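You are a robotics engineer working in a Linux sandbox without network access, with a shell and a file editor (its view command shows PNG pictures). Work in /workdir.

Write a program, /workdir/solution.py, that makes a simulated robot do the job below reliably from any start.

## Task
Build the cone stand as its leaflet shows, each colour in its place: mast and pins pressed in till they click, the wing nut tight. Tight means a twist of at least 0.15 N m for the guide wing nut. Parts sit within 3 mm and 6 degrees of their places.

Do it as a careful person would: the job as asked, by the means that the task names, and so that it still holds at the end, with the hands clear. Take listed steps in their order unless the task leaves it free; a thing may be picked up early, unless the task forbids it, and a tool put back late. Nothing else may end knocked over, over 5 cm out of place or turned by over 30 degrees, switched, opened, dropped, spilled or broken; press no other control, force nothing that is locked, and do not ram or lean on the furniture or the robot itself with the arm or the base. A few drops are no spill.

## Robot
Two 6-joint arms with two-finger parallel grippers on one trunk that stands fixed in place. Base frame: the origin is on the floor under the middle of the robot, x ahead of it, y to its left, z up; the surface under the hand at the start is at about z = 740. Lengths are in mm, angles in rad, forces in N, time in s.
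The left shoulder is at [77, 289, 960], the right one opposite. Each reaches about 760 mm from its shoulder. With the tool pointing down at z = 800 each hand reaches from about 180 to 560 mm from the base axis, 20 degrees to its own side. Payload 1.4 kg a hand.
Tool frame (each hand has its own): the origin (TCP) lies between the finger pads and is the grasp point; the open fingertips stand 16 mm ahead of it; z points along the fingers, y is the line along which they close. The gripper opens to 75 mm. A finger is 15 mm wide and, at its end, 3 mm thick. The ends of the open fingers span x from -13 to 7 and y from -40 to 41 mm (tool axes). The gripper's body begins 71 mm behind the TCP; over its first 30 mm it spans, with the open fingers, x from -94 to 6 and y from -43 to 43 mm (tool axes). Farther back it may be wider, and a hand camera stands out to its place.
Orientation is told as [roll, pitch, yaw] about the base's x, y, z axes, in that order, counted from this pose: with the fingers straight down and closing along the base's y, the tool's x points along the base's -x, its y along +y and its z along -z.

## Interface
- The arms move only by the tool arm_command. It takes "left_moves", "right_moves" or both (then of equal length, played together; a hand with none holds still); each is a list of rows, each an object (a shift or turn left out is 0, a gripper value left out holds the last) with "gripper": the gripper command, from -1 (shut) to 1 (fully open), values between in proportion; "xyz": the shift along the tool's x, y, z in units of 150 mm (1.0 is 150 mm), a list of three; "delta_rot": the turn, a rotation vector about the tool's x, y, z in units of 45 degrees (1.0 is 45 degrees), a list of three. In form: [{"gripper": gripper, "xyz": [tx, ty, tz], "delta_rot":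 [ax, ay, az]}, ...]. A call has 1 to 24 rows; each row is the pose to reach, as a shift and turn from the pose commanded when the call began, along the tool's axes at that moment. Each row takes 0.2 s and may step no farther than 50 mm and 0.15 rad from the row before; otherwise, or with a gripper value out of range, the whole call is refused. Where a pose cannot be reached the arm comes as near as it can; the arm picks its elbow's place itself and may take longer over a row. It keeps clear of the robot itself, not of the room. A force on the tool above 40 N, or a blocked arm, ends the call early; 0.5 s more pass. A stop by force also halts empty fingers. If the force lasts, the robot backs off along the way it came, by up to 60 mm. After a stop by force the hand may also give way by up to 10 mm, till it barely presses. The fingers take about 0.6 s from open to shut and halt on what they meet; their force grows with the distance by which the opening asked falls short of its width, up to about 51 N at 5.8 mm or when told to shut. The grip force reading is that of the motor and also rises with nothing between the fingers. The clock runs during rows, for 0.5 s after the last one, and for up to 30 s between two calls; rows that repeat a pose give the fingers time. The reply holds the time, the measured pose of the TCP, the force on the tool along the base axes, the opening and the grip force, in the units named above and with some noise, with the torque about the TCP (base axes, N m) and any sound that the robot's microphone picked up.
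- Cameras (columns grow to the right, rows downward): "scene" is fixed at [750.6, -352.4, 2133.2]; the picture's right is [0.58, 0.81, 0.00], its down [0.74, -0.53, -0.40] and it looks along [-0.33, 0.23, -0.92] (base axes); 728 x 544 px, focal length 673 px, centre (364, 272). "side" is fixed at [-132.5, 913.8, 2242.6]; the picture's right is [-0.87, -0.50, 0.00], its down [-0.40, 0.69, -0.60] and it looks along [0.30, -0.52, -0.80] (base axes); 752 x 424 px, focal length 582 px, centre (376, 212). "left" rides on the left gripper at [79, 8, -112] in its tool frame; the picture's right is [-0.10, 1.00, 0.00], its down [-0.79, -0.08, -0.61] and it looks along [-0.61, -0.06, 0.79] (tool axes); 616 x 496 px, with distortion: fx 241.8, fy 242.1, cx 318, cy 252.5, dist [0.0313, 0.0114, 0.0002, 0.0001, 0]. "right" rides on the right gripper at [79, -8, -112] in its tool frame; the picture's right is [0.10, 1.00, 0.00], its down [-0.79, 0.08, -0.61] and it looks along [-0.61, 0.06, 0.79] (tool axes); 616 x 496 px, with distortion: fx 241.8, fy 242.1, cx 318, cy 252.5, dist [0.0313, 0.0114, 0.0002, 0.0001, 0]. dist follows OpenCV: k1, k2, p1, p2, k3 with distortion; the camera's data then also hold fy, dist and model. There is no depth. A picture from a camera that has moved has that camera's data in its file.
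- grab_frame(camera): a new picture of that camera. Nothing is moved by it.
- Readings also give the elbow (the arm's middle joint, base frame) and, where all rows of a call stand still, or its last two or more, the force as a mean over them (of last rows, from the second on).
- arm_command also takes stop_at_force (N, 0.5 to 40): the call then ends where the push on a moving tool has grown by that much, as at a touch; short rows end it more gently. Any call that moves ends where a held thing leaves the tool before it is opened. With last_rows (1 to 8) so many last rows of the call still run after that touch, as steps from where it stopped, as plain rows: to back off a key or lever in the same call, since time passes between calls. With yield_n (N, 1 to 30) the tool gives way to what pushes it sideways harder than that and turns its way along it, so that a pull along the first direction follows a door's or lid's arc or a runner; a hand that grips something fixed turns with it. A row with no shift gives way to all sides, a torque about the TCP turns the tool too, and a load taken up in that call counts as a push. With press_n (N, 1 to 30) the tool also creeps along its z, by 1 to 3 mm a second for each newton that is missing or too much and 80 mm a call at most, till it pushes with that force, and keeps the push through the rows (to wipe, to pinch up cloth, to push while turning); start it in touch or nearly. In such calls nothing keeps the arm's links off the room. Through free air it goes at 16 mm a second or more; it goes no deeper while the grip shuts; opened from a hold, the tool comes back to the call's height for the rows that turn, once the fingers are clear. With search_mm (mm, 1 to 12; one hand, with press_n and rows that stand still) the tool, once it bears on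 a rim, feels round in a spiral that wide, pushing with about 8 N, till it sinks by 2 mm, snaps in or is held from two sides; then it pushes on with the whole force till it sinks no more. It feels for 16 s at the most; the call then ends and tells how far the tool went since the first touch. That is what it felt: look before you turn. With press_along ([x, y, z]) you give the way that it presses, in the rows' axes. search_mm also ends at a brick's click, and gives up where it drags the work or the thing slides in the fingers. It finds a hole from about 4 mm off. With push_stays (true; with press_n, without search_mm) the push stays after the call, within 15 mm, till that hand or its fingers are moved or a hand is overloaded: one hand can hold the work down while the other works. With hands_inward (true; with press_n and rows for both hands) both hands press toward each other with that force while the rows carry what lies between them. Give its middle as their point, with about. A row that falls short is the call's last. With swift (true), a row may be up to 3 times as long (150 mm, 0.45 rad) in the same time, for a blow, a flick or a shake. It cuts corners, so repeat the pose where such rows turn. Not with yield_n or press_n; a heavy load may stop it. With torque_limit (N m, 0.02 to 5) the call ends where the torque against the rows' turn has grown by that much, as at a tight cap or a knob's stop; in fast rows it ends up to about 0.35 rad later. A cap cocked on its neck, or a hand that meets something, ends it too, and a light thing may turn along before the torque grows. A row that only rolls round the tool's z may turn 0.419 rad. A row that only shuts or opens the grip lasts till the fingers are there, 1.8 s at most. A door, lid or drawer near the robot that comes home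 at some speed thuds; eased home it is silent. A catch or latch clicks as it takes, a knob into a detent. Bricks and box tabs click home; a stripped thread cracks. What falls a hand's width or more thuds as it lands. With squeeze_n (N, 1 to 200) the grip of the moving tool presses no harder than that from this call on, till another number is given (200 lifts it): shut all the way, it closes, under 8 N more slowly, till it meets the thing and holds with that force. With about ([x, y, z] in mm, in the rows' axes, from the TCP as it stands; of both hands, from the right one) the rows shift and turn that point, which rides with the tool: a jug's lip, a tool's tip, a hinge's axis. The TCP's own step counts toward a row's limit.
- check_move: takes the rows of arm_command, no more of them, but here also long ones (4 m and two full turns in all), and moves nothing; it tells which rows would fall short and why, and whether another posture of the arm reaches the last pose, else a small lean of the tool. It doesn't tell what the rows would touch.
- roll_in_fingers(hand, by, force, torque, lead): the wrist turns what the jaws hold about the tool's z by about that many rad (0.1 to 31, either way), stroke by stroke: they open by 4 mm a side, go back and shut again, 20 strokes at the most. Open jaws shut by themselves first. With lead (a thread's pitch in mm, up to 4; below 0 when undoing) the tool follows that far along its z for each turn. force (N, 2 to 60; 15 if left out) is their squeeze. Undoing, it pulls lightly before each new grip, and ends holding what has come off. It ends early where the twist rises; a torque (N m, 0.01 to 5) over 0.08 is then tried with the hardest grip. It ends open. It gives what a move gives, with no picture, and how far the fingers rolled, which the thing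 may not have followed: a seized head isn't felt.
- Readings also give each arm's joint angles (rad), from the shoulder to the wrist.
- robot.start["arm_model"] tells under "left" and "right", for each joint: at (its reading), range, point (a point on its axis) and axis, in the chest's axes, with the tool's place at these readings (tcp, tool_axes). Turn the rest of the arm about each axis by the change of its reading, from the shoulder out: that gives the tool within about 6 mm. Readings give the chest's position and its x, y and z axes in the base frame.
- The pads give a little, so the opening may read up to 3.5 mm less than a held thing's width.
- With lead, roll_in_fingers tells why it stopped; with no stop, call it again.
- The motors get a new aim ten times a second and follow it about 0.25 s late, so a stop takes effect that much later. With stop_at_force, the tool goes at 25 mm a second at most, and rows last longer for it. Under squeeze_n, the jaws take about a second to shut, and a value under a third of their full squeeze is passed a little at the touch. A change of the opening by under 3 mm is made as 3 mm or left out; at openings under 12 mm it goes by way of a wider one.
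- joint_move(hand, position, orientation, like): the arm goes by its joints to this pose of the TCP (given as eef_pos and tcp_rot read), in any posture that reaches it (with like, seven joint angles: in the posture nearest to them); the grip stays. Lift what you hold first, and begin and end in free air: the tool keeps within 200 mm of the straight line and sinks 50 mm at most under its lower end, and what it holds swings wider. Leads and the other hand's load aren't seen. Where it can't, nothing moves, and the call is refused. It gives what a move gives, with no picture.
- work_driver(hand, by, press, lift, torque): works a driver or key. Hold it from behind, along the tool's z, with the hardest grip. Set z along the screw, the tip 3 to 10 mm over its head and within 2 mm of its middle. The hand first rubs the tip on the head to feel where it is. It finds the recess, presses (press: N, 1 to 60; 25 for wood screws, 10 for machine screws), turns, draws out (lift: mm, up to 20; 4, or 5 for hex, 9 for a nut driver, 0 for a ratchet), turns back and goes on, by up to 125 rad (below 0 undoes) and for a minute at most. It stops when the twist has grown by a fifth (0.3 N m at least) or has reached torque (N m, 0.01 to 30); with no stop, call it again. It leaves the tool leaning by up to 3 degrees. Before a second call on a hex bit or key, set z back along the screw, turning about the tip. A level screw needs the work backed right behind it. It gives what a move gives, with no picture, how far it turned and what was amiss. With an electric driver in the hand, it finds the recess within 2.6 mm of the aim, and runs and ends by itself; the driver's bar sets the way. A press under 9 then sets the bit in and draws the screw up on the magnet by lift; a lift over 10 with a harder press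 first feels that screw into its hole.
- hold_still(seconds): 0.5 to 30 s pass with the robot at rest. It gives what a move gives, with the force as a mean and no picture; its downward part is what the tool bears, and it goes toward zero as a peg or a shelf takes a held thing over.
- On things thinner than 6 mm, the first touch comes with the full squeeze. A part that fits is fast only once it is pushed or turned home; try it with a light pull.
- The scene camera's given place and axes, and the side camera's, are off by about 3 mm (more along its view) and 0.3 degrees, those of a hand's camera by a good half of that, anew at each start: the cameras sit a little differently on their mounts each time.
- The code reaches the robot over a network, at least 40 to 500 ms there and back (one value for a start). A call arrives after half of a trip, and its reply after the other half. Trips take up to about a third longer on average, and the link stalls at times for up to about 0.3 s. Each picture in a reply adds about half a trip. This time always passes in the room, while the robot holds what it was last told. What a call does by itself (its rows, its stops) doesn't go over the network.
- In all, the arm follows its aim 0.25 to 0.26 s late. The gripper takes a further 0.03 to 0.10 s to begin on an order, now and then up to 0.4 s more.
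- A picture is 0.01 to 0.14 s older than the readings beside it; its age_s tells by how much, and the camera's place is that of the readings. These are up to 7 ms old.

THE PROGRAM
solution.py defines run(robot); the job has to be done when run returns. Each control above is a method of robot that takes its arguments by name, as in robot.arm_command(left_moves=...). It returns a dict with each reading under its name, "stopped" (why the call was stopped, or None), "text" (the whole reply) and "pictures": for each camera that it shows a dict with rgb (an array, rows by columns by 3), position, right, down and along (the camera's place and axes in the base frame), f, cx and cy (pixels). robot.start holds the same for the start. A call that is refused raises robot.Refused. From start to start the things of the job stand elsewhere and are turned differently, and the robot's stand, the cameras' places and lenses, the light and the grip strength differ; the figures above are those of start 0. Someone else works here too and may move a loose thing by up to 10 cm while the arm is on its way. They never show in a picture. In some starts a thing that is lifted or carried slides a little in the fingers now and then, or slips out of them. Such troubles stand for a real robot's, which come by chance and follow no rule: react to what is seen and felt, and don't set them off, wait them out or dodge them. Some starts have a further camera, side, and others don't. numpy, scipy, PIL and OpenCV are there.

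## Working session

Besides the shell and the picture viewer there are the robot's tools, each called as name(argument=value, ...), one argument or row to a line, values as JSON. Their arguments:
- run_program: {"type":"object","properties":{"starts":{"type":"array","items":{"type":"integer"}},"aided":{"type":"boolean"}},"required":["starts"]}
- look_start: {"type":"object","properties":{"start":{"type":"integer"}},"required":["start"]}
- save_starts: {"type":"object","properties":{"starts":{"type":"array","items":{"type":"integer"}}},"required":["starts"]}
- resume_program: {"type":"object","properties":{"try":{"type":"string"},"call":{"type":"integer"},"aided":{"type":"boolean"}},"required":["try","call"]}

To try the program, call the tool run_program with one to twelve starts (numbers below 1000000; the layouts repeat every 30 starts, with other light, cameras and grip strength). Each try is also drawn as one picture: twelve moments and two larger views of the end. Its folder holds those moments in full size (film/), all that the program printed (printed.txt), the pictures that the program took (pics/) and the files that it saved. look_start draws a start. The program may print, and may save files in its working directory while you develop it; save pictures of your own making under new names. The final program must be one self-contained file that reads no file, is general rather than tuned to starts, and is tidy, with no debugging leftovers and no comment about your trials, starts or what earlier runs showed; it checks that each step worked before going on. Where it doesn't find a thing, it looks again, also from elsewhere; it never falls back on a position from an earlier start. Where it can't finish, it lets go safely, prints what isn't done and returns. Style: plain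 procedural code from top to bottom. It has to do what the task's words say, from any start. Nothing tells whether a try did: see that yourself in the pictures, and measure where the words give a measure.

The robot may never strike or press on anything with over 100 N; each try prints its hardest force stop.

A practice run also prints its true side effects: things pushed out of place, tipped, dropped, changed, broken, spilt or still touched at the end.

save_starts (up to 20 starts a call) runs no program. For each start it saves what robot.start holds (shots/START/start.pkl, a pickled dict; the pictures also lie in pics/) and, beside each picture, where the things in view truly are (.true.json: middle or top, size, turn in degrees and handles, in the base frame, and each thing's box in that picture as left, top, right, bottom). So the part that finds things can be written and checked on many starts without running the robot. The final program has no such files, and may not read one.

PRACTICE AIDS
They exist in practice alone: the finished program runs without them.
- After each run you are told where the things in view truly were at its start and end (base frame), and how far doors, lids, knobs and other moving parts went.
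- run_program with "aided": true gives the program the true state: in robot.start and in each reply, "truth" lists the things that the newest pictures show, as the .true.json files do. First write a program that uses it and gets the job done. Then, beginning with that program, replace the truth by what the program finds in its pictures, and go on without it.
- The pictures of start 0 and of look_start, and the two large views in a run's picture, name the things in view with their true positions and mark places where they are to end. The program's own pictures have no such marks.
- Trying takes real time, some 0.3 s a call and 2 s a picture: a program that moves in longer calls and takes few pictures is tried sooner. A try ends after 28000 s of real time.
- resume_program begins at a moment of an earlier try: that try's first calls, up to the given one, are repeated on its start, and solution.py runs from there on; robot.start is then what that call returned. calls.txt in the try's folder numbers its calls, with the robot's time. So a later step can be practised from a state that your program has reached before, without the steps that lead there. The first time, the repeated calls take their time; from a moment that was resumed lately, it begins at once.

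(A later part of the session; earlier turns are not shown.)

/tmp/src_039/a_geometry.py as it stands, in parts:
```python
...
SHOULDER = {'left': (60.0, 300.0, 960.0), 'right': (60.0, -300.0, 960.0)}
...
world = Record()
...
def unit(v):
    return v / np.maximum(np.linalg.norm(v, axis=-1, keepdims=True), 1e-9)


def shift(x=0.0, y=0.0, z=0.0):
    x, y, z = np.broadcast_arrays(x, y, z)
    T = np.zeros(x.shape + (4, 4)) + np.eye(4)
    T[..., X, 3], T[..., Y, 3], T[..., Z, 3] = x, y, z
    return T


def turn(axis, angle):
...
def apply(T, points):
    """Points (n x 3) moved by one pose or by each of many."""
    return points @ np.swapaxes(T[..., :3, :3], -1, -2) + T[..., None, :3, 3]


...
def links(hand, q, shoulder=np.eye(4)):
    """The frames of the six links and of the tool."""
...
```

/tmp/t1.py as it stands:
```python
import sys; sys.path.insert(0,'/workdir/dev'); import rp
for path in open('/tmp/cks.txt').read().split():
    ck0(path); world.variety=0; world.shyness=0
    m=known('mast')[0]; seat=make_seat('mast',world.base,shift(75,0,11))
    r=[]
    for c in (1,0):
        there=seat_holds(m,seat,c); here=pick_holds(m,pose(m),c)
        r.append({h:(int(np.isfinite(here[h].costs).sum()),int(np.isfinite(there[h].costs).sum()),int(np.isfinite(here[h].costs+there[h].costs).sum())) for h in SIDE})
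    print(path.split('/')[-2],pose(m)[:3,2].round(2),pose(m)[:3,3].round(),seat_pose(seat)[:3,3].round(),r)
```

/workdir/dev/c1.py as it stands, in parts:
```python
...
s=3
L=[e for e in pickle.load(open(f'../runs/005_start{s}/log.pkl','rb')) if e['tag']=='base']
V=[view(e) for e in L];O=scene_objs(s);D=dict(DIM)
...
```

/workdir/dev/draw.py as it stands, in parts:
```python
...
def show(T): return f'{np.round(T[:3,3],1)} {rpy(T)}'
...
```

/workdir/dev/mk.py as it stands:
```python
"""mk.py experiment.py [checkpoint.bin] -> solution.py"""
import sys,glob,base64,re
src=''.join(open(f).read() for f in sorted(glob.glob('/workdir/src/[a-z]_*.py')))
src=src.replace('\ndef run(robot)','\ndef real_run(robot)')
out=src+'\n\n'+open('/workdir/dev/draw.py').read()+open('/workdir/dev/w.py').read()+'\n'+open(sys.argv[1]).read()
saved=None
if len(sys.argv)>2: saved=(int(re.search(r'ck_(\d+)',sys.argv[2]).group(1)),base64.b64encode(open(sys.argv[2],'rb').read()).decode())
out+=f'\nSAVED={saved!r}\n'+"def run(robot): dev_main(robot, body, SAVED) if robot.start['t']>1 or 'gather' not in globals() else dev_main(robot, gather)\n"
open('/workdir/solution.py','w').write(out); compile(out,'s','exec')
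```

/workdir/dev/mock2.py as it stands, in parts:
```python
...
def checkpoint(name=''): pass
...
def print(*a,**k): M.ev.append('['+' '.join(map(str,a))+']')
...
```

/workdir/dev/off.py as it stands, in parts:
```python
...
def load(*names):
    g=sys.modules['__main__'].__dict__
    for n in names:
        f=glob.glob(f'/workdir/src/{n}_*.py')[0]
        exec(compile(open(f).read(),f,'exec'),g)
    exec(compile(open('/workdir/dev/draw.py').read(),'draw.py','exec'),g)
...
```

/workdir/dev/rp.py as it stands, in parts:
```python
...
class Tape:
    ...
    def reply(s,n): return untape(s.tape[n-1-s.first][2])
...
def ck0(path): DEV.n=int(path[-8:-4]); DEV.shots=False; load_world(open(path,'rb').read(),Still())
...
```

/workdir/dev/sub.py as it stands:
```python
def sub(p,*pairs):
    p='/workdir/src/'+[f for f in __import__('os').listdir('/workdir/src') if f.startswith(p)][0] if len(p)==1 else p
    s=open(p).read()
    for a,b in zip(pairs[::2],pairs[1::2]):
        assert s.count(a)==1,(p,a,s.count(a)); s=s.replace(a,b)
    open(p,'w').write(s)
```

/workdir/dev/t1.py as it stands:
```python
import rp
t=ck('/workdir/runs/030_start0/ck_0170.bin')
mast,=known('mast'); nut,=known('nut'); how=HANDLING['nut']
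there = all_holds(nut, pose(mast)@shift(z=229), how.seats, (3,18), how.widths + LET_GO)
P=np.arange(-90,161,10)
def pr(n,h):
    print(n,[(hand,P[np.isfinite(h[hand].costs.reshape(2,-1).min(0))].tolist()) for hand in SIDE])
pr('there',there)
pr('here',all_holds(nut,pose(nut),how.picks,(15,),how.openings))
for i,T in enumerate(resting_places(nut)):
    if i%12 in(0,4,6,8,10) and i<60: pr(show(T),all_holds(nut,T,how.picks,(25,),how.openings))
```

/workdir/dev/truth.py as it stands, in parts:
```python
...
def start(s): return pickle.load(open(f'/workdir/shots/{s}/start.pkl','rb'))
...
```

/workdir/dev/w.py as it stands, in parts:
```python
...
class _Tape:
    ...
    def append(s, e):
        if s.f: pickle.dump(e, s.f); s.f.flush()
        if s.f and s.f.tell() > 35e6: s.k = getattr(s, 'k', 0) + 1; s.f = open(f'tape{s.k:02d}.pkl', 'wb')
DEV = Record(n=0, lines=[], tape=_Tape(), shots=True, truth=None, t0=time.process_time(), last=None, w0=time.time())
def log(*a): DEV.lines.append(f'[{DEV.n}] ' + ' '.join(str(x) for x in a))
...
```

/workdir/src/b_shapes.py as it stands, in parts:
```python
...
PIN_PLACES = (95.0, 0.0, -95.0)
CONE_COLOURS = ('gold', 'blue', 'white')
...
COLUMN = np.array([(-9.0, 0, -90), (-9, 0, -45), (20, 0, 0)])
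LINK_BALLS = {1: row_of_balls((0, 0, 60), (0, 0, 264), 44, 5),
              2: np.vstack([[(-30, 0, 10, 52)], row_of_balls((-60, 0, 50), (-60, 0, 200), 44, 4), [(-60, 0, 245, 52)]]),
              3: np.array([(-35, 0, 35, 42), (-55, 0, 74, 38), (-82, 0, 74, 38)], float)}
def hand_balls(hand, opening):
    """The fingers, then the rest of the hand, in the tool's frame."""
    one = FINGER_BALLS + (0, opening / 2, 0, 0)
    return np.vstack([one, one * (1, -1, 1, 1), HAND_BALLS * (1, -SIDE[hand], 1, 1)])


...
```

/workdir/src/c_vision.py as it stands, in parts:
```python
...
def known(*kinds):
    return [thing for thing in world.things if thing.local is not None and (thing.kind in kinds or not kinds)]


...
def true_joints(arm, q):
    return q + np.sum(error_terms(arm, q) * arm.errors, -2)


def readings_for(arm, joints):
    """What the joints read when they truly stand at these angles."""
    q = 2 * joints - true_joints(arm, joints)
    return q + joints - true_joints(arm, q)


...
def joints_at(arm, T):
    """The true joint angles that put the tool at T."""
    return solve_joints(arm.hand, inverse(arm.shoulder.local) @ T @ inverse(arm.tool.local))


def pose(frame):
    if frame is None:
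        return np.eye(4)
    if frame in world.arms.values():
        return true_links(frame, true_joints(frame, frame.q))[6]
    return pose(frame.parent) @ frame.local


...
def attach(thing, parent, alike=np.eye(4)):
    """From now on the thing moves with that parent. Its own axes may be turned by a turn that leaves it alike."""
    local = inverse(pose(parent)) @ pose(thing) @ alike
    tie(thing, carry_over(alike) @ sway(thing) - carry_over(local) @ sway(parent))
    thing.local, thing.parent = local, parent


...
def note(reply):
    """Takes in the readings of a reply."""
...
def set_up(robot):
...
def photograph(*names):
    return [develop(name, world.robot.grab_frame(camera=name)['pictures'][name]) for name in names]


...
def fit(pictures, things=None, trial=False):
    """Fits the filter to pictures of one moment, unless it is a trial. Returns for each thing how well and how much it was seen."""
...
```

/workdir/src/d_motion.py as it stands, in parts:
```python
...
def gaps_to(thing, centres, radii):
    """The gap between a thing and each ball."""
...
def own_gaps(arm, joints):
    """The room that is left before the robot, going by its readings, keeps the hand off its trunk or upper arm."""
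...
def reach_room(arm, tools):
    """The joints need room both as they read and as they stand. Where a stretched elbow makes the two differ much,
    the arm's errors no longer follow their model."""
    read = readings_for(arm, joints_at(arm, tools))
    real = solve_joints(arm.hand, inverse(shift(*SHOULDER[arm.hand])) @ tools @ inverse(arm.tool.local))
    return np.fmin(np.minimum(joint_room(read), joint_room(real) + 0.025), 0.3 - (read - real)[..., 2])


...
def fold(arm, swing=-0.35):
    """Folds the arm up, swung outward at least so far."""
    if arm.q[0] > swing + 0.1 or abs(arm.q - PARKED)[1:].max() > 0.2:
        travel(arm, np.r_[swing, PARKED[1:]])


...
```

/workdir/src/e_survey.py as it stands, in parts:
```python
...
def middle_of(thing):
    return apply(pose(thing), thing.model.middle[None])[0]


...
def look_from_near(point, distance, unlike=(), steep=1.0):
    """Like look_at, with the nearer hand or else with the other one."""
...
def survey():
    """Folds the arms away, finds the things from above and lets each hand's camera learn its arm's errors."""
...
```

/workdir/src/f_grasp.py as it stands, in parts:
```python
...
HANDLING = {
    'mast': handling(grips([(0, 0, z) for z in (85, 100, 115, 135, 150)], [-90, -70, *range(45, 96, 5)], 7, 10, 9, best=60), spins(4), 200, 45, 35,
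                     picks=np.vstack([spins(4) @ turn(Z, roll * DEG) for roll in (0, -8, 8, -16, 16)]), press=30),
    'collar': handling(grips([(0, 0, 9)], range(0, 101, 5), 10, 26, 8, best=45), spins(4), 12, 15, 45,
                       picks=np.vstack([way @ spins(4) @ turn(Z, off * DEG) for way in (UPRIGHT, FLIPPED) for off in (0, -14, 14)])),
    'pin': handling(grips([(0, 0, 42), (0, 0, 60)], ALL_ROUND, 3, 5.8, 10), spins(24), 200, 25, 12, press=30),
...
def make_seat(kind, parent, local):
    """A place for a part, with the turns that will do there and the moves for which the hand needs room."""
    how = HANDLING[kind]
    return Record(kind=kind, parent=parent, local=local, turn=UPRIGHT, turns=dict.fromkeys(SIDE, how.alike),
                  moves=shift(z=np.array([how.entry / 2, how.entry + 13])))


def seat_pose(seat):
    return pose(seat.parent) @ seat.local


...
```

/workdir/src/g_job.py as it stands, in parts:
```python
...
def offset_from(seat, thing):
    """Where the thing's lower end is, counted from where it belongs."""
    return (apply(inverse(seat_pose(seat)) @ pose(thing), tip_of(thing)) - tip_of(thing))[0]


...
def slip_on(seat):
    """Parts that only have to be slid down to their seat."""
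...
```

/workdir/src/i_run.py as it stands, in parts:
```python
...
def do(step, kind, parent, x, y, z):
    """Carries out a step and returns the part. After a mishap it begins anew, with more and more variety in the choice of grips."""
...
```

```bash
cd /workdir && grep -c "robot's body" runs/039_*/log.txt; cat > /tmp/t2.py <<'EOF'
import sys; sys.path.insert(0,'/workdir/dev'); import rp
for path in open('/tmp/cks.txt').read().split():
    if not any(s in path for s in ('101','105','117')): continue
    ck0(path); world.variety=0; world.shyness=0
    m=known('mast')[0]; how=HANDLING['mast']; arm=world.arms['left']
    tools=(pose(m)@how.picks[:,None]@how.poses).reshape(-1,4,4)
    way=np.stack([tools@shift(z=-b) for b in (0,20,40)]+[shift(z=45)@tools])
    room=reach_room(arm,way).min(0); ok=(room>0.01)&(abs(tools[:,Z,Y])<0.55)
    res=[]
    for w in way:
        joints=joints_at(arm,w[ok])
        frames, balls = links(arm.hand, readings_for(arm, joints), shift(*SHOULDER[arm.hand])), hand_balls(arm.hand, 75)
        hand = apply(frames[6], balls[:, :3])
        own = np.concatenate([apply(frames[0], COLUMN), apply(frames[1], LINK_BALLS[1][:, :3])], 1)
        g=gaps_to(*known('trunk'), hand, balls[:, 3] + np.where(balls[:, X] > 20, 1, 12))
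        to_arm = (np.linalg.norm(hand[:, ::-2, None] - own[:, None], axis=3).min(2) - balls[::-2, 3]).min(1) - 52
        b2=hand_balls(arm.hand,28); real=gaps_to(*known('trunk'),apply(w[ok],b2[:,:3]),b2[:,3]).min(1)
        res.append(np.c_[g.min(1),to_arm,real,g.argmin(1)])
    res=np.array(res); worst=res[...,:2].min((0,2))
    print(path.split('/')[-2],ok.sum())
    for i in np.argsort(-worst)[:4]: print('  ',show(tools[ok][i]),res[:,i,0].round(),res[:,i,1].round(),res[:,i,2].round(),hand_balls('left',75)[int(res[res[:,i,0].argmin(),i,3])].round())
EOF
OMP_NUM_THREADS=1 python3 /tmp/t2.py
```

```text
runs/039_start101/log.txt:0
runs/039_start102/log.txt:0
runs/039_start103/log.txt:0
runs/039_start105/log.txt:3
runs/039_start106/log.txt:0
runs/039_start109/log.txt:0
runs/039_start111/log.txt:0
runs/039_start114/log.txt:0
runs/039_start117/log.txt:0
runs/039_start119/log.txt:0
runs/039_start94/log.txt:0
runs/039_start99/log.txt:7
039_start101 243
   [209.8  99.9 763.7] [-163.9    4.8   89.2] [-6. -1.  5. -6.] [148. 145. 143. 134.] [27. 32. 38. 27.] [-80. -50. -52.  10.]
   [209.2  85.  763.7] [-163.9    4.8   89.2] [-7. -1.  5. -6.] [154. 151. 147. 138.] [26. 32. 37. 26.] [-80. -50. -52.  10.]
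   [208.7  70.  763.7] [-163.9    4.8   89.2] [-7. -2.  4. -7.] [160. 155. 151. 143.] [26. 31. 37. 26.] [-80. -50. -52.  10.]
   [207.9  50.  763.7] [-163.9    4.8   89.2] [-8. -2.  3. -8.] [167. 162. 158. 151.] [25. 30. 36. 25.] [-80. -50. -52.  10.]
039_start105 77
   [ 201.6 -157.1  764.2] [-163.9    5.    95.6] [-10.  -5.   1. -10.] [146. 137. 126. 123.] [20. 25. 30. 20.] [  4. -39.  14.   2.]
   [ 200.5 -142.8  764.1] [-164.     0.2   94.2] [-10.  -6.  -0. -11.] [125. 113.  97. 100.] [19. 24. 30. 19.] [  4. -39.  14.   2.]
   [ 200.5 -142.2  764.2] [-163.9    5.    95.6] [-11.  -5.  -1. -11.] [161. 152. 143. 140.] [18. 24. 29. 19.] [  4. -39.  14.   2.]
   [ 199.  -122.8  764.1] [-164.     0.2   94.2] [-12.  -7.  -2. -13.] [148. 137. 126. 126.] [17. 23. 28. 18.] [  4. -39.  14.   2.]
039_start117 50
   [ 206.6 -107.7  763.7] [-164.    -0.   101.2] [-11.  -6.  -0. -11.] [175. 166. 156. 155.] [26. 31. 36. 25.] [ -4. -50. -52.  10.]
   [203.7 -93.  763.7] [-164.    -0.   101.2] [-14.  -9.  -3. -13.] [181. 173. 164. 162.] [23. 28. 33. 22.] [ -4. -50. -52.  10.]
   [ 206.1 -105.4  763.5] [-163.    19.2  107. ] [-15. -11.  -7. -12.] [230. 221. 212. 213.] [20. 23. 27. 20.] [ -4. -50. -52.  10.]
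   [200.8 -78.3 763.7] [-164.    -0.   101.2] [-17. -11.  -6. -16.] [185. 176. 168. 165.] [20. 25. 30. 19.] [ -4. -50. -52.  10.]
```

```bash
cd /workdir && grep -h "robot's body" runs/039_start105/log.txt runs/039_start99/log.txt | cut -c1-420; sed -n 1,60p dev/rp.py
```

```text
[568]     r 16  t 888.5 [240.3, -287.7, 835.0] F [0.9, 0.8, 0.3] M [0.01, -0.04, -0.01] w 56.8 0.0 right hand out of reach, approached as far as the arm can: row 15 (row 15: the arm would meet the robot's body; short by 4.0 mm and 0.017 rad)
[569]     r 2  t 889.4 [239.0, -288.1, 834.7] F [2.5, 1.1, -0.9] M [0.02, 0.0, 0.05] w 56.8 0.2 right hand out of reach, approached as far as the arm can: row 1 (row 1: the arm would meet the robot's body; short by 4.0 mm and 0.017 rad)
[570]     r 2  t 890.3 [238.8, -288.4, 834.7] F [3.8, 1.0, -1.0] M [0.03, 0.0, -0.02] w 56.8 0.0 right hand out of reach, approached as far as the arm can: row 1 (row 1: the arm would meet the robot's body; short by 5.0 mm and 0.017 rad)
[881]     l 4  t 1565.4 [243.1, -244.0, 780.5] F [-2.0, 4.0, 2.7] M [0.02, 0.05, -0.05] w 47.2 0.2 left hand out of reach, approached as far as the arm can: row 1 (row 1: the arm would meet the robot's body; short by 6.0 mm and 0.017 rad)
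[883]     l 5  t 1566.8 [243.0, -244.0, 780.6] F [-1.0, 4.6, 2.2] M [0.04, 0.08, -0.03] w 47.2 0.0 left hand out of reach, approached as far as the arm can: row 1 (row 1: the arm would meet the robot's body; short by 14.0 mm and 0.017 rad)
[884]     l 9  t 1567.8 [243.0, -244.0, 780.6] F [-1.2, 4.0, 3.1] M [0.02, 0.09, -0.05] w 47.2 0.0 left hand out of reach, approached as far as the arm can: row 1 (row 1: the arm would meet the robot's body; short by 10.0 mm and 0.017 rad)
[885]     l 9  t 1568.8 [243.0, -244.0, 780.6] F [-1.4, 4.2, 2.9] M [0.05, 0.04, -0.05] w 47.2 0.1 left hand out of reach, approached as far as the arm can: row 1 (row 1: the arm would meet the robot's body; short by 10.0 mm and 0.017 rad)
[886]     l 9  t 1569.7 [243.0, -244.0, 780.6] F [-1.4, 4.2, 2.8] M [0.0, 0.05, -0.05] w 47.2 0.1 left hand out of reach, approached as far as the arm can: row 1 (row 1: the arm would meet the robot's body; short by 10.0 mm and 0.017 rad)
[887]     l 9  t 1570.7 [243.0, -244.0, 780.6] F [-1.5, 3.2, 2.4] M [0.02, 0.1, -0.02] w 47.2 0.0 left hand out of reach, approached as far as the arm can: row 1 (row 1: the arm would meet the robot's body; short by 10.0 mm and 0.017 rad)
[888]     l 15  t 1571.8 [243.0, -244.0, 780.6] F [-0.8, 3.8, 1.7] M [-0.04, 0.05, -0.05] w 47.2 0.1 left hand out of reach, approached as far as the arm can: row 1 (row 1: the arm would meet the robot's body; short by 8.0 mm and 0.0 rad)
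"""offline: load sources + wrapper; ck(path) restores a checkpoint; Tape replays a run"""
import sys,glob,os,pickle
g=sys.modules['__main__'].__dict__
for f in sorted(glob.glob('/workdir/src/[a-z]_*.py'))+['/workdir/dev/draw.py','/workdir/dev/w.py']:
    exec(compile(open(f).read(),f,'exec'),g)
exec('''
class Refused(Exception): pass
class Done(BaseException): pass
def untape(rep):
    if isinstance(rep,str): raise Refused(rep)
    return {**rep,'pictures':{c:{**p,'rgb':cv2.imdecode(p['rgb'],1)} for c,p in rep.get('pictures',{}).items()}}
class Tape:
    Refused=Refused
    def __init__(s,run,at=None):
        s.start,s.saved,s.tape=__import__('tape').read_tape(run); s.first=s.saved[0] if s.saved else 0; s.i=0 if at is None else at-s.first
    def reply(s,n): return untape(s.tape[n-1-s.first][2])
    def picture(s,n):
        (name,data),=s.reply(n)['pictures'].items(); return develop(name,data)
    def __getattr__(s,name):
        def call(**k):
            if s.i>=len(s.tape) or s.tape[s.i][0]!=name: print('tape ends/diverges at',s.i+s.first+1,name); raise Done
            s.i+=1; return untape(s.tape[s.i-1][2])
        return call
def ck(path):
    run=os.path.dirname(path); n=int(path[-8:-4]); t=Tape(run,n); DEV.n=n; load_world(open(path,'rb').read(),Spy(t)); os.makedirs('/tmp/rp',exist_ok=True); os.chdir('/tmp/rp'); return t
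def out(): print('\\n'.join(l[:230] for l in DEV.lines)); DEV.lines.clear()
''',g)
exec('''
class Still:
    Refused=Refused; start={}
def ck0(path): DEV.n=int(path[-8:-4]); DEV.shots=False; load_world(open(path,'rb').read(),Still())
''',g)
```

```bash
cd /workdir && cat > /tmp/t3.py <<'EOF'
import sys; sys.path.insert(0,'/workdir/dev'); import rp
ck0(open('/tmp/cks.txt').read().split()[0])
for s in (101,105,117,99,106):
    t=Tape(f'/workdir/runs/039_start{s}'); rows=[]
    for n,(name,k,rep) in enumerate(t.tape,1):
        if name!='arm_command' or isinstance(rep,str): continue
        hand='left' if 'left_moves' in k else 'right'
        T=shift(*rep[hand+'_eef_pos']); T[:3,:3]=Rotation.from_euler('xyz',rep[hand+'_tcp_rot']).as_matrix()@turn(Y,np.pi)[:3,:3]
        g=[]
        for o in (75,rep[hand+'_width']):
            b=hand_balls(hand,o); gg=gaps_to(*known('trunk'),apply(T,b[:,:3]),b[:,3]); g+= [gg.min(),b[gg.argmin()].round()]
        rows.append((g[0],n,hand,g,rep[hand+'_width'],"body" in rep['text']))
    print(s)
    for r in sorted(rows,key=lambda r:r[0])[:4]: print('  ',r[1:3],'%.1f'%r[3][0],r[3][1],'%.1f'%r[3][2],r[3][3],r[4:])
EOF
OMP_NUM_THREADS=1 python3 /tmp/t3.py; ls runs/041*/*.pkl runs/042*/*.pkl; cat dev/x40.py | head -30
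```

```text
101
   (32, 'left') -5.6 [-80. -50. -52.  10.] 16.1 [-82. -30. -75.  14.] (9.4, False)
   (31, 'left') -5.2 [-80. -50. -52.  10.] 16.5 [-82. -30. -75.  14.] (28.5, False)
   (33, 'left') -3.4 [-80. -50. -52.  10.] 16.6 [-82. -30. -75.  14.] (9.4, False)
   (29, 'left') -2.2 [-80. -50. -52.  10.] 19.4 [-82. -30. -75.  14.] (28.5, False)
105
   (40, 'left') 0.7 [ -2. -48. -38.   8.] 22.9 [ -6. -30. -75.  14.] (9.4, False)
   (41, 'left') 1.0 [  4. -39.  14.   2.] 24.5 [ -6. -30. -75.  14.] (9.4, False)
   (39, 'left') 1.1 [ -2. -48. -38.   8.] 23.2 [ -6. -30. -75.  14.] (28.3, False)
   (38, 'left') 2.3 [ -2. -48. -38.   8.] 24.4 [ -6. -30. -75.  14.] (28.3, False)
117
   (48, 'left') -0.2 [ -4. -50. -52.  10.] 21.0 [ -6. -30. -75.  14.] (9.3, False)
   (47, 'left') -0.1 [ -4. -50. -52.  10.] 21.1 [ -6. -30. -75.  14.] (28.2, False)
   (49, 'left') 0.8 [ -2. -48. -38.   8.] 21.8 [ -6. -30. -75.  14.] (9.3, False)
   (46, 'left') 1.0 [ -4. -50. -52.  10.] 22.1 [ -6. -30. -75.  14.] (28.2, False)
99
   (883, 'left') -4.0 [-80. -50. -52.  10.] 8.3 [-82. -30. -75.  14.] (47.2, True)
   (884, 'left') -4.0 [-80. -50. -52.  10.] 8.3 [-82. -30. -75.  14.] (47.2, True)
   (885, 'left') -4.0 [-80. -50. -52.  10.] 8.3 [-82. -30. -75.  14.] (47.2, True)
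   (886, 'left') -4.0 [-80. -50. -52.  10.] 8.3 [-82. -30. -75.  14.] (47.2, True)
106
   (39, 'left') 13.3 [ -4. -50. -52.  10.] 31.2 [ -6. -30. -75.  14.] (27.5, False)
   (40, 'left') 13.4 [ -4. -50. -52.  10.] 31.3 [ -6. -30. -75.  14.] (9.4, False)
   (38, 'left') 13.7 [ -4. -50. -52.  10.] 31.7 [ -6. -30. -75.  14.] (27.5, False)
   (34, 'left') 14.1 [ -4. -50. -52.  10.] 31.9 [ -6. -30. -75.  14.] (27.5, False)
runs/041_start99/guard.pkl
runs/041_start99/tape.pkl
runs/042_start99/guard.pkl
runs/042_start99/tape.pkl
def quick(arm, force, **k):
    goal = arm.q + bearing(arm, arm.q, force)
    log('QUICK', force, 'lead', (goal-arm.q))
    return command(arm, goal[None], **k)
def body(robot):
    thing, = known('mast')
    seat = make_seat('mast', world.base, shift(75,0,11))
    thing.perch = Record(parent=seat.parent, local=shift(z=5) @ seat.local)
    put_on_perch(thing)
    arm = grasp(plan_pick([thing], seat))
    c = world.clicks
    for f in (13, 17, 21): push(arm, f)
    for f in (24, 27, 30, 33):
        if world.clicks > c or quick(arm, f)['stopped']: break
    log('clicks', world.clicks - c)
    if world.clicks == c:
        push(arm, 0); push(arm, 13); push(arm, 20)
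        quick(arm, 31)
        log('clicks', world.clicks - c)
    let_go(arm)
    print(world.clicks - c)
```

```bash
cd /workdir && cat > /tmp/e3.py <<'EOF'
import sys; sys.path.insert(0,'/workdir/dev')
from sub import sub
sub('d','def own_gaps(arm, joints):','def own_gaps(arm, joints, opening):','hand_balls(arm.hand, 75)','hand_balls(arm.hand, opening)','own_gaps(arm, joints) - berth','own_gaps(arm, joints, opening) - berth')
EOF
python3 /tmp/e3.py; grep -n own_gaps src/*.py; cat > /tmp/t4.py <<'EOF'
import sys; sys.path.insert(0,'/workdir/dev'); import rp
for s,n,hand in ((105,570,'right'),(99,885,'left'),(101,32,'left')):
    ck0([p for p in open('/tmp/cks.txt').read().split() if f'start{s}/' in p][0]); world.shyness=0
    for a in world.arms.values(): a.squeezes=(0,0)
    t=Tape(f'/workdir/runs/039_start{s}'); note(t.reply(n)); a=world.arms[hand]
    print(s,own_gaps(a,true_joints(a,a.q)[None],a.opening))
EOF
OMP_NUM_THREADS=1 python3 /tmp/t4.py; OMP_NUM_THREADS=1 python3 /tmp/t1.py | grep "101\|105\|117"
```

```text
src/d_motion.py:15:def own_gaps(arm, joints, opening):
src/d_motion.py:31:    return np.minimum(own_gaps(arm, joints, opening) - berth, ball_gaps(arm, centres, radii, skip, other))
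105 [1.12]
99 [-3.73]
101 [4.11]
039_start101 [-0.04 -1.   -0.  ] [211. 185. 757.] [473.  82. 751.] [{'left': (11, 34, 3), 'right': (0, 32, 0)}, {'left': (22, 39, 14), 'right': (8, 36, 0)}]
039_start105 [ 0.07 -1.    0.  ] [189.  -8. 757.] [ 478. -109.  751.] [{'left': (5, 35, 3), 'right': (2, 29, 2)}, {'left': (9, 41, 6), 'right': (16, 35, 11)}]
039_start117 [-0.19  0.98  0.  ] [ 221. -191.  757.] [ 479. -102.  751.] [{'left': (1, 34, 0), 'right': (0, 29, 0)}, {'left': (3, 40, 0), 'right': (0, 36, 0)}]
039_start99 [-0.02 -1.   -0.  ] [262. 105. 757.] [540.  23. 751.] [{'left': (30, 33, 22), 'right': (8, 35, 0)}, {'left': (36, 39, 31), 'right': (8, 39, 0)}]
```

```bash
cd /workdir && cat > dev/x42.py <<'EOF'
def true_off(seat):
    p=seat_pose(seat)[:2,3]; T=DEV.truth; T=T['things'] if isinstance(T,dict) else T
    near=lambda name:[np.array(t['centre']) for t in T if t['name']==name and np.linalg.norm(np.array(t['centre'][:2])-p)<25]
    c,d=near('topstitch cone'),near('cone dish')
    return (c[0] if c else None),(d[0] if d else None)
_lg=let_go
def let_go(arm):
    if arm.load.kind in CONE_COLOURS and DEV.seat:
        photograph(arm.hand); log('TRUTH held',true_off(DEV.seat),'est',middle_of(arm.load)-middle_of(DEV.seat.parent),'tip',offset_from(DEV.seat,arm.load)); checkpoint('held')
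    return _lg(arm)
def body(robot):
    DEV.seat=None; DEV.cap=600
    set_up(robot); survey(); checkpoint('survey')
    y=pose(world.base)[1,3]; k=int(abs(robot.start['left_eef_pos'][0]*10))%2
    i=1 if k==0 or abs(y)<70 else (0 if y<0 else 2)
    pin=do(press_in,'pin',world.base,0,PIN_PLACES[i],20)
    for kind,h in (('dish',8),('pad',11),('holder',24)): do(slip_on,kind,pin,0,0,h)
    seat=DEV.seat=make_seat(CONE_COLOURS[i],pin,shift(0,0,17))
    for n in range(4):
        world.variety=1.0+0.2*n
        try: thing=slip_on(seat)
        except Trouble as e: log('TROUBLE',e); continue
        log('TRUTH after',true_off(seat),'est',middle_of(thing)-middle_of(pin)); checkpoint('placed')
        arm=min(world.arms.values(),key=lambda a:np.linalg.norm(pose(a.tool)[:3,3]-middle_of(thing)))
        dirs=[unit(pose(world.cameras[arm.hand])[:3,3]-middle_of(thing))]
        for steep in (0.6,0.95):
            p=look_from_near(middle_of(thing),200,dirs,steep)
            if p: dirs.append(p.direction); fit([p]); log('TRUTH view',p.direction,'est',middle_of(thing)-middle_of(pin))
        attach(thing,None); thing.built,thing.caught=False,True
    for a in world.arms.values(): fold(a)
EOF
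python3 dev/mk.py dev/x42.py
```

```text
(no output)
```

run_program(
  starts=[17,18,20],
  aided=true,
)

```text
start 17: the program ran to its end; ended at 594 s after 353 calls; force stops 0; side effects: none; picture: runs/043_start17/film.png
truly, at the start (base frame, mm): stand base middle [537.0, -17.0, 762.0], turned -90.0 degrees; cone dish middle [340.0, 182.0, 748.0], turned -172.0 degrees; felt pad middle [415.0, -213.0, 760.0], turned 180.0 degrees; cone holder middle [683.0, -320.0, 765.0], turned -61.0 degrees; topstitch cone middle [554.0, 337.0, 798.0], turned -106.0 degrees; cone dish middle [455.0, 211.0, 748.0], turned 178.0 degrees; felt pad middle [415.0, -285.0, 760.0], turned 180.0 degrees; cone holder middle [502.0, -285.0, 773.0], turned 180.0 degrees; topstitch cone middle [719.0, 269.0, 798.0], turned -118.0 degrees; cone dish middle [584.0, 204.0, 748.0], turned -98.0 degrees; felt pad middle [415.0, -357.0, 760.0], turned 180.0 degrees; cone holder middle [624.0, -416.0, 765.0], turned -180.0 degrees; topstitch cone middle [312.0, 306.0, 798.0], turned 58.0 degrees; mast collar middle [535.0, -429.0, 747.0], turned -60.0 degrees; thread guide middle [380.0, -26.0, 758.0], turned -91.0 degrees; brass washer middle [335.0, -285.0, 758.0], turned 180.0 degrees
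truly, at the end (base frame, mm): stand base middle [537.0, -17.0, 762.0], turned -90.0 degrees; cone dish middle [507.0, -17.0, 776.0], turned 153.0 degrees; felt pad middle [506.0, -16.0, 774.0], turned -169.0 degrees; cone holder middle [683.0, -320.0, 765.0], turned -61.0 degrees; topstitch cone middle [554.0, 337.0, 798.0], turned -106.0 degrees; cone dish middle [455.0, 211.0, 748.0], turned 178.0 degrees; felt pad middle [415.0, -285.0, 760.0], turned 180.0 degrees; cone holder middle [507.0, -17.0, 809.0], turned -173.0 degrees; topstitch cone middle [505.0, -18.0, 834.0], turned 171.0 degrees; cone dish middle [584.0, 204.0, 748.0], turned -98.0 degrees; felt pad middle [415.0, -357.0, 760.0], turned 180.0 degrees; cone holder middle [624.0, -416.0, 765.0], turned -180.0 degrees; topstitch cone middle [312.0, 306.0, 798.0], turned 58.0 degrees; mast collar middle [535.0, -429.0, 747.0], turned -60.0 degrees; thread guide middle [380.0, -26.0, 758.0], turned -91.0 degrees; brass washer middle [335.0, -285.0, 758.0], turned 180.0 degrees

start 18: the program ran to its end; ended at 495 s after 306 calls; force stops 0; side effects: none; picture: runs/043_start18/film.png
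truly, at the start (base frame, mm): stand base middle [430.0, 58.0, 762.0], turned -87.0 degrees; cone dish middle [213.0, 267.0, 748.0], turned -88.0 degrees; felt pad middle [299.0, -161.0, 760.0], turned 178.0 degrees; cone holder middle [595.0, -342.0, 765.0], turned -24.0 degrees; topstitch cone middle [377.0, 390.0, 798.0], turned 1.0 degrees; cone dish middle [355.0, 295.0, 748.0], turned 175.0 degrees; felt pad middle [297.0, -233.0, 760.0], turned 178.0 degrees; cone holder middle [407.0, -362.0, 769.0], turned 151.0 degrees; topstitch cone middle [464.0, 392.0, 798.0], turned -180.0 degrees; cone dish middle [466.0, 287.0, 748.0], turned -178.0 degrees; felt pad middle [294.0, -305.0, 760.0], turned 178.0 degrees; cone holder middle [587.0, -253.0, 765.0], turned -110.0 degrees; topstitch cone middle [231.0, 371.0, 798.0], turned 86.0 degrees; mast collar middle [305.0, -85.0, 747.0], turned -162.0 degrees; thread guide middle [274.0, 62.0, 758.0], turned -89.0 degrees; brass washer middle [217.0, -230.0, 758.0], turned 178.0 degrees
truly, at the end (base frame, mm): stand base middle [430.0, 58.0, 762.0], turned -87.0 degrees; cone dish middle [213.0, 267.0, 748.0], turned -88.0 degrees; felt pad middle [400.0, 57.0, 774.0], turned -163.0 degrees; cone holder middle [400.0, 57.0, 809.0], turned 30.0 degrees; topstitch cone middle [377.0, 390.0, 798.0], turned 1.0 degrees; cone dish middle [355.0, 295.0, 748.0], turned 175.0 degrees; felt pad middle [297.0, -233.0, 760.0], turned 178.0 degrees; cone holder middle [407.0, -362.0, 769.0], turned 151.0 degrees; topstitch cone middle [399.0, 60.0, 834.0], turned 117.0 degrees; cone dish middle [400.0, 56.0, 776.0], turned 148.0 degrees; felt pad middle [294.0, -305.0, 760.0], turned 178.0 degrees; cone holder middle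 [587.0, -253.0, 765.0], turned -110.0 degrees; topstitch cone middle [231.0, 371.0, 798.0], turned 86.0 degrees; mast collar middle [305.0, -85.0, 747.0], turned -162.0 degrees; thread guide middle [274.0, 62.0, 758.0], turned -89.0 degrees; brass washer middle [217.0, -230.0, 758.0], turned 178.0 degrees

start 20: the program ran to its end; ended at 512 s after 324 calls; force stops 0; side effects: none; picture: runs/043_start20/film.png
truly, at the start (base frame, mm): stand base middle [537.0, -45.0, 762.0], turned -90.0 degrees; cone dish middle [328.0, 198.0, 748.0], turned -12.0 degrees; felt pad middle [415.0, -263.0, 760.0], turned 180.0 degrees; cone holder middle [694.0, -327.0, 765.0], turned -76.0 degrees; topstitch cone middle [455.0, 322.0, 798.0], turned -49.0 degrees; cone dish middle [452.0, 165.0, 748.0], turned 173.0 degrees; felt pad middle [415.0, -335.0, 760.0], turned 180.0 degrees; cone holder middle [408.0, -193.0, 765.0], turned -93.0 degrees; topstitch cone middle [564.0, 322.0, 798.0], turned 93.0 degrees; cone dish middle [564.0, 225.0, 748.0], turned -86.0 degrees; felt pad middle [415.0, -407.0, 760.0], turned 180.0 degrees; cone holder middle [536.0, -459.0, 769.0], turned -8.0 degrees; topstitch cone middle [327.0, 316.0, 798.0], turned -113.0 degrees; mast collar middle [345.0, -464.0, 747.0], turned -66.0 degrees; thread guide middle [385.0, -37.0, 758.0], turned -86.0 degrees; brass washer middle [335.0, -335.0, 758.0], turned 180.0 degrees
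truly, at the end (base frame, mm): stand base middle [537.0, -45.0, 762.0], turned -90.0 degrees; cone dish middle [507.0, -45.0, 776.0], turned -39.0 degrees; felt pad middle [415.0, -263.0, 760.0], turned 180.0 degrees; cone holder middle [694.0, -327.0, 765.0], turned -76.0 degrees; topstitch cone middle [455.0, 322.0, 798.0], turned -49.0 degrees; cone dish middle [452.0, 165.0, 748.0], turned 173.0 degrees; felt pad middle [415.0, -335.0, 760.0], turned 180.0 degrees; cone holder middle [507.0, -45.0, 809.0], turned -84.0 degrees; topstitch cone middle [508.0, -45.0, 835.0], turned 77.0 degrees; cone dish middle [564.0, 225.0, 748.0], turned -86.0 degrees; felt pad middle [506.0, -46.0, 774.0], turned -135.0 degrees; cone holder middle [536.0, -459.0, 769.0], turned -8.0 degrees; topstitch cone middle [327.0, 316.0, 798.0], turned -113.0 degrees; mast collar middle [345.0, -464.0, 747.0], turned -66.0 degrees; thread guide middle [385.0, -37.0, 758.0], turned -86.0 degrees; brass washer middle [335.0, -335.0, 758.0], turned 180.0 degrees
```

```bash
cd /workdir; for s in 17 18 20; do echo == $s; grep -h "TRUTH\|TROUBLE\|CONFIRM \(blue\|gold\|white\)\|PLAN \(blue\|gold\|white\)" runs/043_start$s/log.txt | sed 's/array//g; s/  */ /g' | cut -c1-150; done
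```

```text
== 17
[173] PLAN blue left 30 1.3 [719.3 264.7 832.6] [ 179.7 75.3 -172.5]
[203] TRUTH held (([508., -16., 836.]), ([508., -17., 776.])) est [ 0.55 1.19 38.84] tip [0.02 1.04 0.85]
[207] CONFIRM blue 0.59/161 0.43 [ 0.7 -0.1 0. ] [-0.3 -0.3 0. ] [0.58 0.65 0.26 0.41 0.4 0.82]
[207] TRUTH after (([508., -16., 835.]), ([507., -17., 776.])) est [ 0.71 0.35 38.03]
[211] TRUTH view [-0.67 -0.4 0.62] est [ 0.67 0.36 37.99]
[214] TRUTH view [-0.12 0.09 0.99] est [ 0.58 0.34 38.07]
[215] PLAN blue right 21 1.0 [508.2 -20. 870.7] [-179.8 29.5 -136.3]
[250] TRUTH held (([507., -17., 835.]), ([508., -17., 776.])) est [-0.49 0.01 38.72] tip [-0.81 -0.23 0.71]
[254] CONFIRM blue 0.70/267 0.45 [-0.4 0.4 0.4] [ 1. -1.2 0.5] [0.79 0.81 0.68 0.44 0.44 0.82]
[254] TRUTH after (([505., -18., 835.]), ([507., -17., 776.])) est [-1.38 -0.42 38.38]
[256] TRUTH view [-0.68 0.38 0.62] est [-2.09 -1.12 38.57]
[259] TRUTH view [-0.01 -0.15 0.99] est [-2.17 -1.17 38.7 ]
[260] PLAN blue right 21 1.2 [504.6 -20.6 871.4] [-179.7 30.7 -135.8]
[298] TRUTH held (([508., -16., 835.]), ([508., -17., 776.])) est [ 0.74 0.64 39.04] tip [0.74 0.57 1.05]
[302] CONFIRM blue 0.68/269 0.56 [-0.1 0.8 0.3] [ 0.2 -1.2 0.4] [0.95 0.6 0.69 0.38 0.48 0.82]
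[302] TRUTH after (([505., -16., 835.]), ([507., -17., 776.])) est [-1.13 0.75 38.32]
[304] TRUTH view [-0.19 -0.76 0.62] est [-1.86 0.93 38.56]
[307] TRUTH view [-0.12 0.09 0.99] est [-2.06 0.75 38.73]
[308] PLAN blue left 24 1.1 [504.3 -17.8 871.1] [179. 45.4 148. ]
[341] TRUTH held (([507., -18., 835.]), ([507., -17., 776.])) est [-0.25 -0.94 38.78] tip [-0.31 -1.16 0.77]
[345] CONFIRM blue 0.69/240 0.40 [-0.3 -1.3 0.8] [-0. -0. 0.3] [0.96 0.47 0.43 0.3 0.48 0.82]
[345] TRUTH after (([505., -18., 834.]), ([507., -17., 776.])) est [-0.23 -1.15 38.85]
[348] TRUTH view [-0.19 -0.76 0.62] est [-2.34 -0.91 39.48]
[351] TRUTH view [-0.12 0.09 0.99] est [-2.58 -1. 39.59]
== 18
[150] PLAN blue left 24 0.9 [471. 394.1 833.6] [ 180. 45.2 -159. ]
[184] TRUTH held (([401., 57., 835.]), ([401., 56., 776.])) est [-0.02 0.26 39.82] tip [0.17 0.14 1.82]
[188] CONFIRM blue 0.61/240 0.38 [ 0.4 -0.8 -0.8] [ 1.7 -0.3 -0.3] [0.5 0.87 0.44 0.46 0.33 0.82]
[188] TRUTH after (([402., 59., 835.]), ([401., 56., 776.])) est [ 0.2 -2.34 37.15]
[190] TRUTH view [-0.67 0.4 0.62] est [ 0.21 -2.35 37.15]
[192] TRUTH view [-0.27 -0.25 0.93] est [ 0.35 -1.02 37.7 ]
[193] PLAN blue left 18 0.9 [406.1 55.5 870.3] [178.9 13.6 122.1]
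[221] TRUTH held (([400., 56., 835.]), ([401., 56., 776.])) est [-0.09 -0.06 38.46] tip [ 0.04 -0.36 0.46]
[225] CONFIRM blue 0.65/274 0.22 [-0. -0. 0.7] [ 0.2 -0.1 -0.1] [0.76 0.91 0.83 0.5 0.46 0.82]
[225] TRUTH after (([400., 56., 835.]), ([401., 56., 776.])) est [-0.15 -0.04 38.7 ]
[227] TRUTH view [-0.76 -0.19 0.62] est [ 0.16 -0.65 38.32]
[229] TRUTH view [-0.04 -0.1 0.99] est [ 0.22 -1.06 37.96]
[230] PLAN blue left 19 0.9 [406. 57. 870.6] [-179.7 20.4 122.7]
[257] TRUTH held (([400., 57., 835.]), ([400., 56., 776.])) est [-0.65 0.08 38.77] tip [-0.71 -0.24 0.77]
[261] CONFIRM blue 0.65/271 0.58 [ 3.2 -1.2 0.4] [-0.3 -1.1 0.1] [0.98 0.68 0.81 0.44 0.51 0.82]
[261] TRUTH after (([401., 56., 834.]), ([401., 56., 776.])) est [ 2.13 -0.61 38.41]
[263] TRUTH view [-0.19 0.76 0.62] est [ 1.16 -0.64 38.74]
[265] TRUTH view [0.09 0.07 0.99] est [ 1. -0.46 38.9 ]
[266] PLAN blue left 18 0.9 [406.3 57.7 871.6] [180. 15.8 138.3]
[297] TRUTH held (([400., 59., 835.]), ([401., 56., 776.])) est [ 0.11 1.01 38.57] tip [0.08 0.94 0.58]
[301] CONFIRM blue 0.62/275 0.17 [0.8 1.4 0.8] [-0.9 -1. -0.2] [0.84 0.87 0.91 0.5 0.49 0.82]
[301] TRUTH after (([399., 60., 834.]), ([400., 56., 776.])) est [-0.26 2.48 38.76]
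[303] TRUTH view [-0.68 -0.38 0.62] est [-0.64 2.98 38.76]
[305] TRUTH view [-0.01 -0.11 0.99] est [-0.69 2.69 38.52]
== 20
[146] PLAN blue left 24 1.1 [560.5 323.1 833.7] [ 180. 45.2 -150.6]
[180] TRUTH held (([508., -47., 835.]), ([507., -45., 776.])) est [ 0.02 -1.78 39.61] tip [-0.11 -1.92 1.61]
[184] CONFIRM blue 0.68/242 0.79 [-0.3 -1.6 0.9] [0.3 0.1 0.2] [0.48 0.87 0.45 0.46 0.38 0.82]
[184] TRUTH after (([507., -45., 835.]), ([507., -45., 776.])) est [ 0.15 -1.82 38.89]
[187] TRUTH view [-0.67 -0.4 0.62] est [-0.49 -0.15 39.18]
[190] TRUTH view [-0.01 -0.15 0.99] est [-0.32 -0.12 39.19]
[191] PLAN blue right 20 1.0 [505.3 -45.3 871.9] [ 179.9 24.4 -164.8]
[220] TRUTH held (([508., -46., 835.]), ([507., -45., 776.])) est [ 0.49 0.6 38.17] tip [0.25 0.72 0.17]
[224] CONFIRM blue 0.68/268 0.54 [1.1 1.3 0.3] [ 0.7 -0.9 0.1] [0.75 0.94 0.79 0.49 0.46 0.82]
[224] TRUTH after (([507., -46., 835.]), ([507., -45., 776.])) est [ 0.52 0.62 38.27]
[226] TRUTH view [-0.76 0.19 0.62] est [-0.18 -0.48 39.01]
[228] TRUTH view [-0.01 -0.15 0.99] est [-0.11 -0.46 38.98]
[229] PLAN blue left 23 1.2 [505.8 -45.7 871.5] [179.7 39.8 135.2]
[261] TRUTH held (([509., -47., 835.]), ([507., -45., 776.])) est [ 1.66 -1.51 39.93] tip [ 1.61 -1.94 1.94]
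[265] CONFIRM blue 0.68/249 0.73 [ 1.5 -2. 1. ] [ 0.2 -0.3 -0.1] [0.82 0.64 0.51 0.38 0.45 0.82]
[265] TRUTH after (([507., -47., 835.]), ([507., -45., 776.])) est [ 1.58 -2.2 38.96]
[269] TRUTH view [-0.55 -0.56 0.62] est [ 0.26 -1.47 39.31]
[272] TRUTH view [-0.12 0.08 0.99] est [ 0.23 -1.46 39.34]
[273] PLAN blue left 24 1.1 [506.8 -46.3 871.8] [-180. 44.9 120.2]
[311] TRUTH held (([509., -46., 835.]), ([507., -45., 776.])) est [ 2.08 -0.16 39.59] tip [ 2.23 -0.66 1.61]
[315] CONFIRM blue 0.68/244 0.59 [ 1.6 -0.6 1. ] [-0.1 -0.5 -0. ] [0.77 0.59 0.45 0.35 0.42 0.7 ]
[315] TRUTH after (([508., -45., 835.]), ([507., -45., 776.])) est [ 1.47 -0.43 39.03]
[319] TRUTH view [-0.55 -0.56 0.62] est [ 0.38 0.12 39.17]
[322] TRUTH view [-0.12 0.08 0.99] est [ 0.32 0.16 39.21]
```

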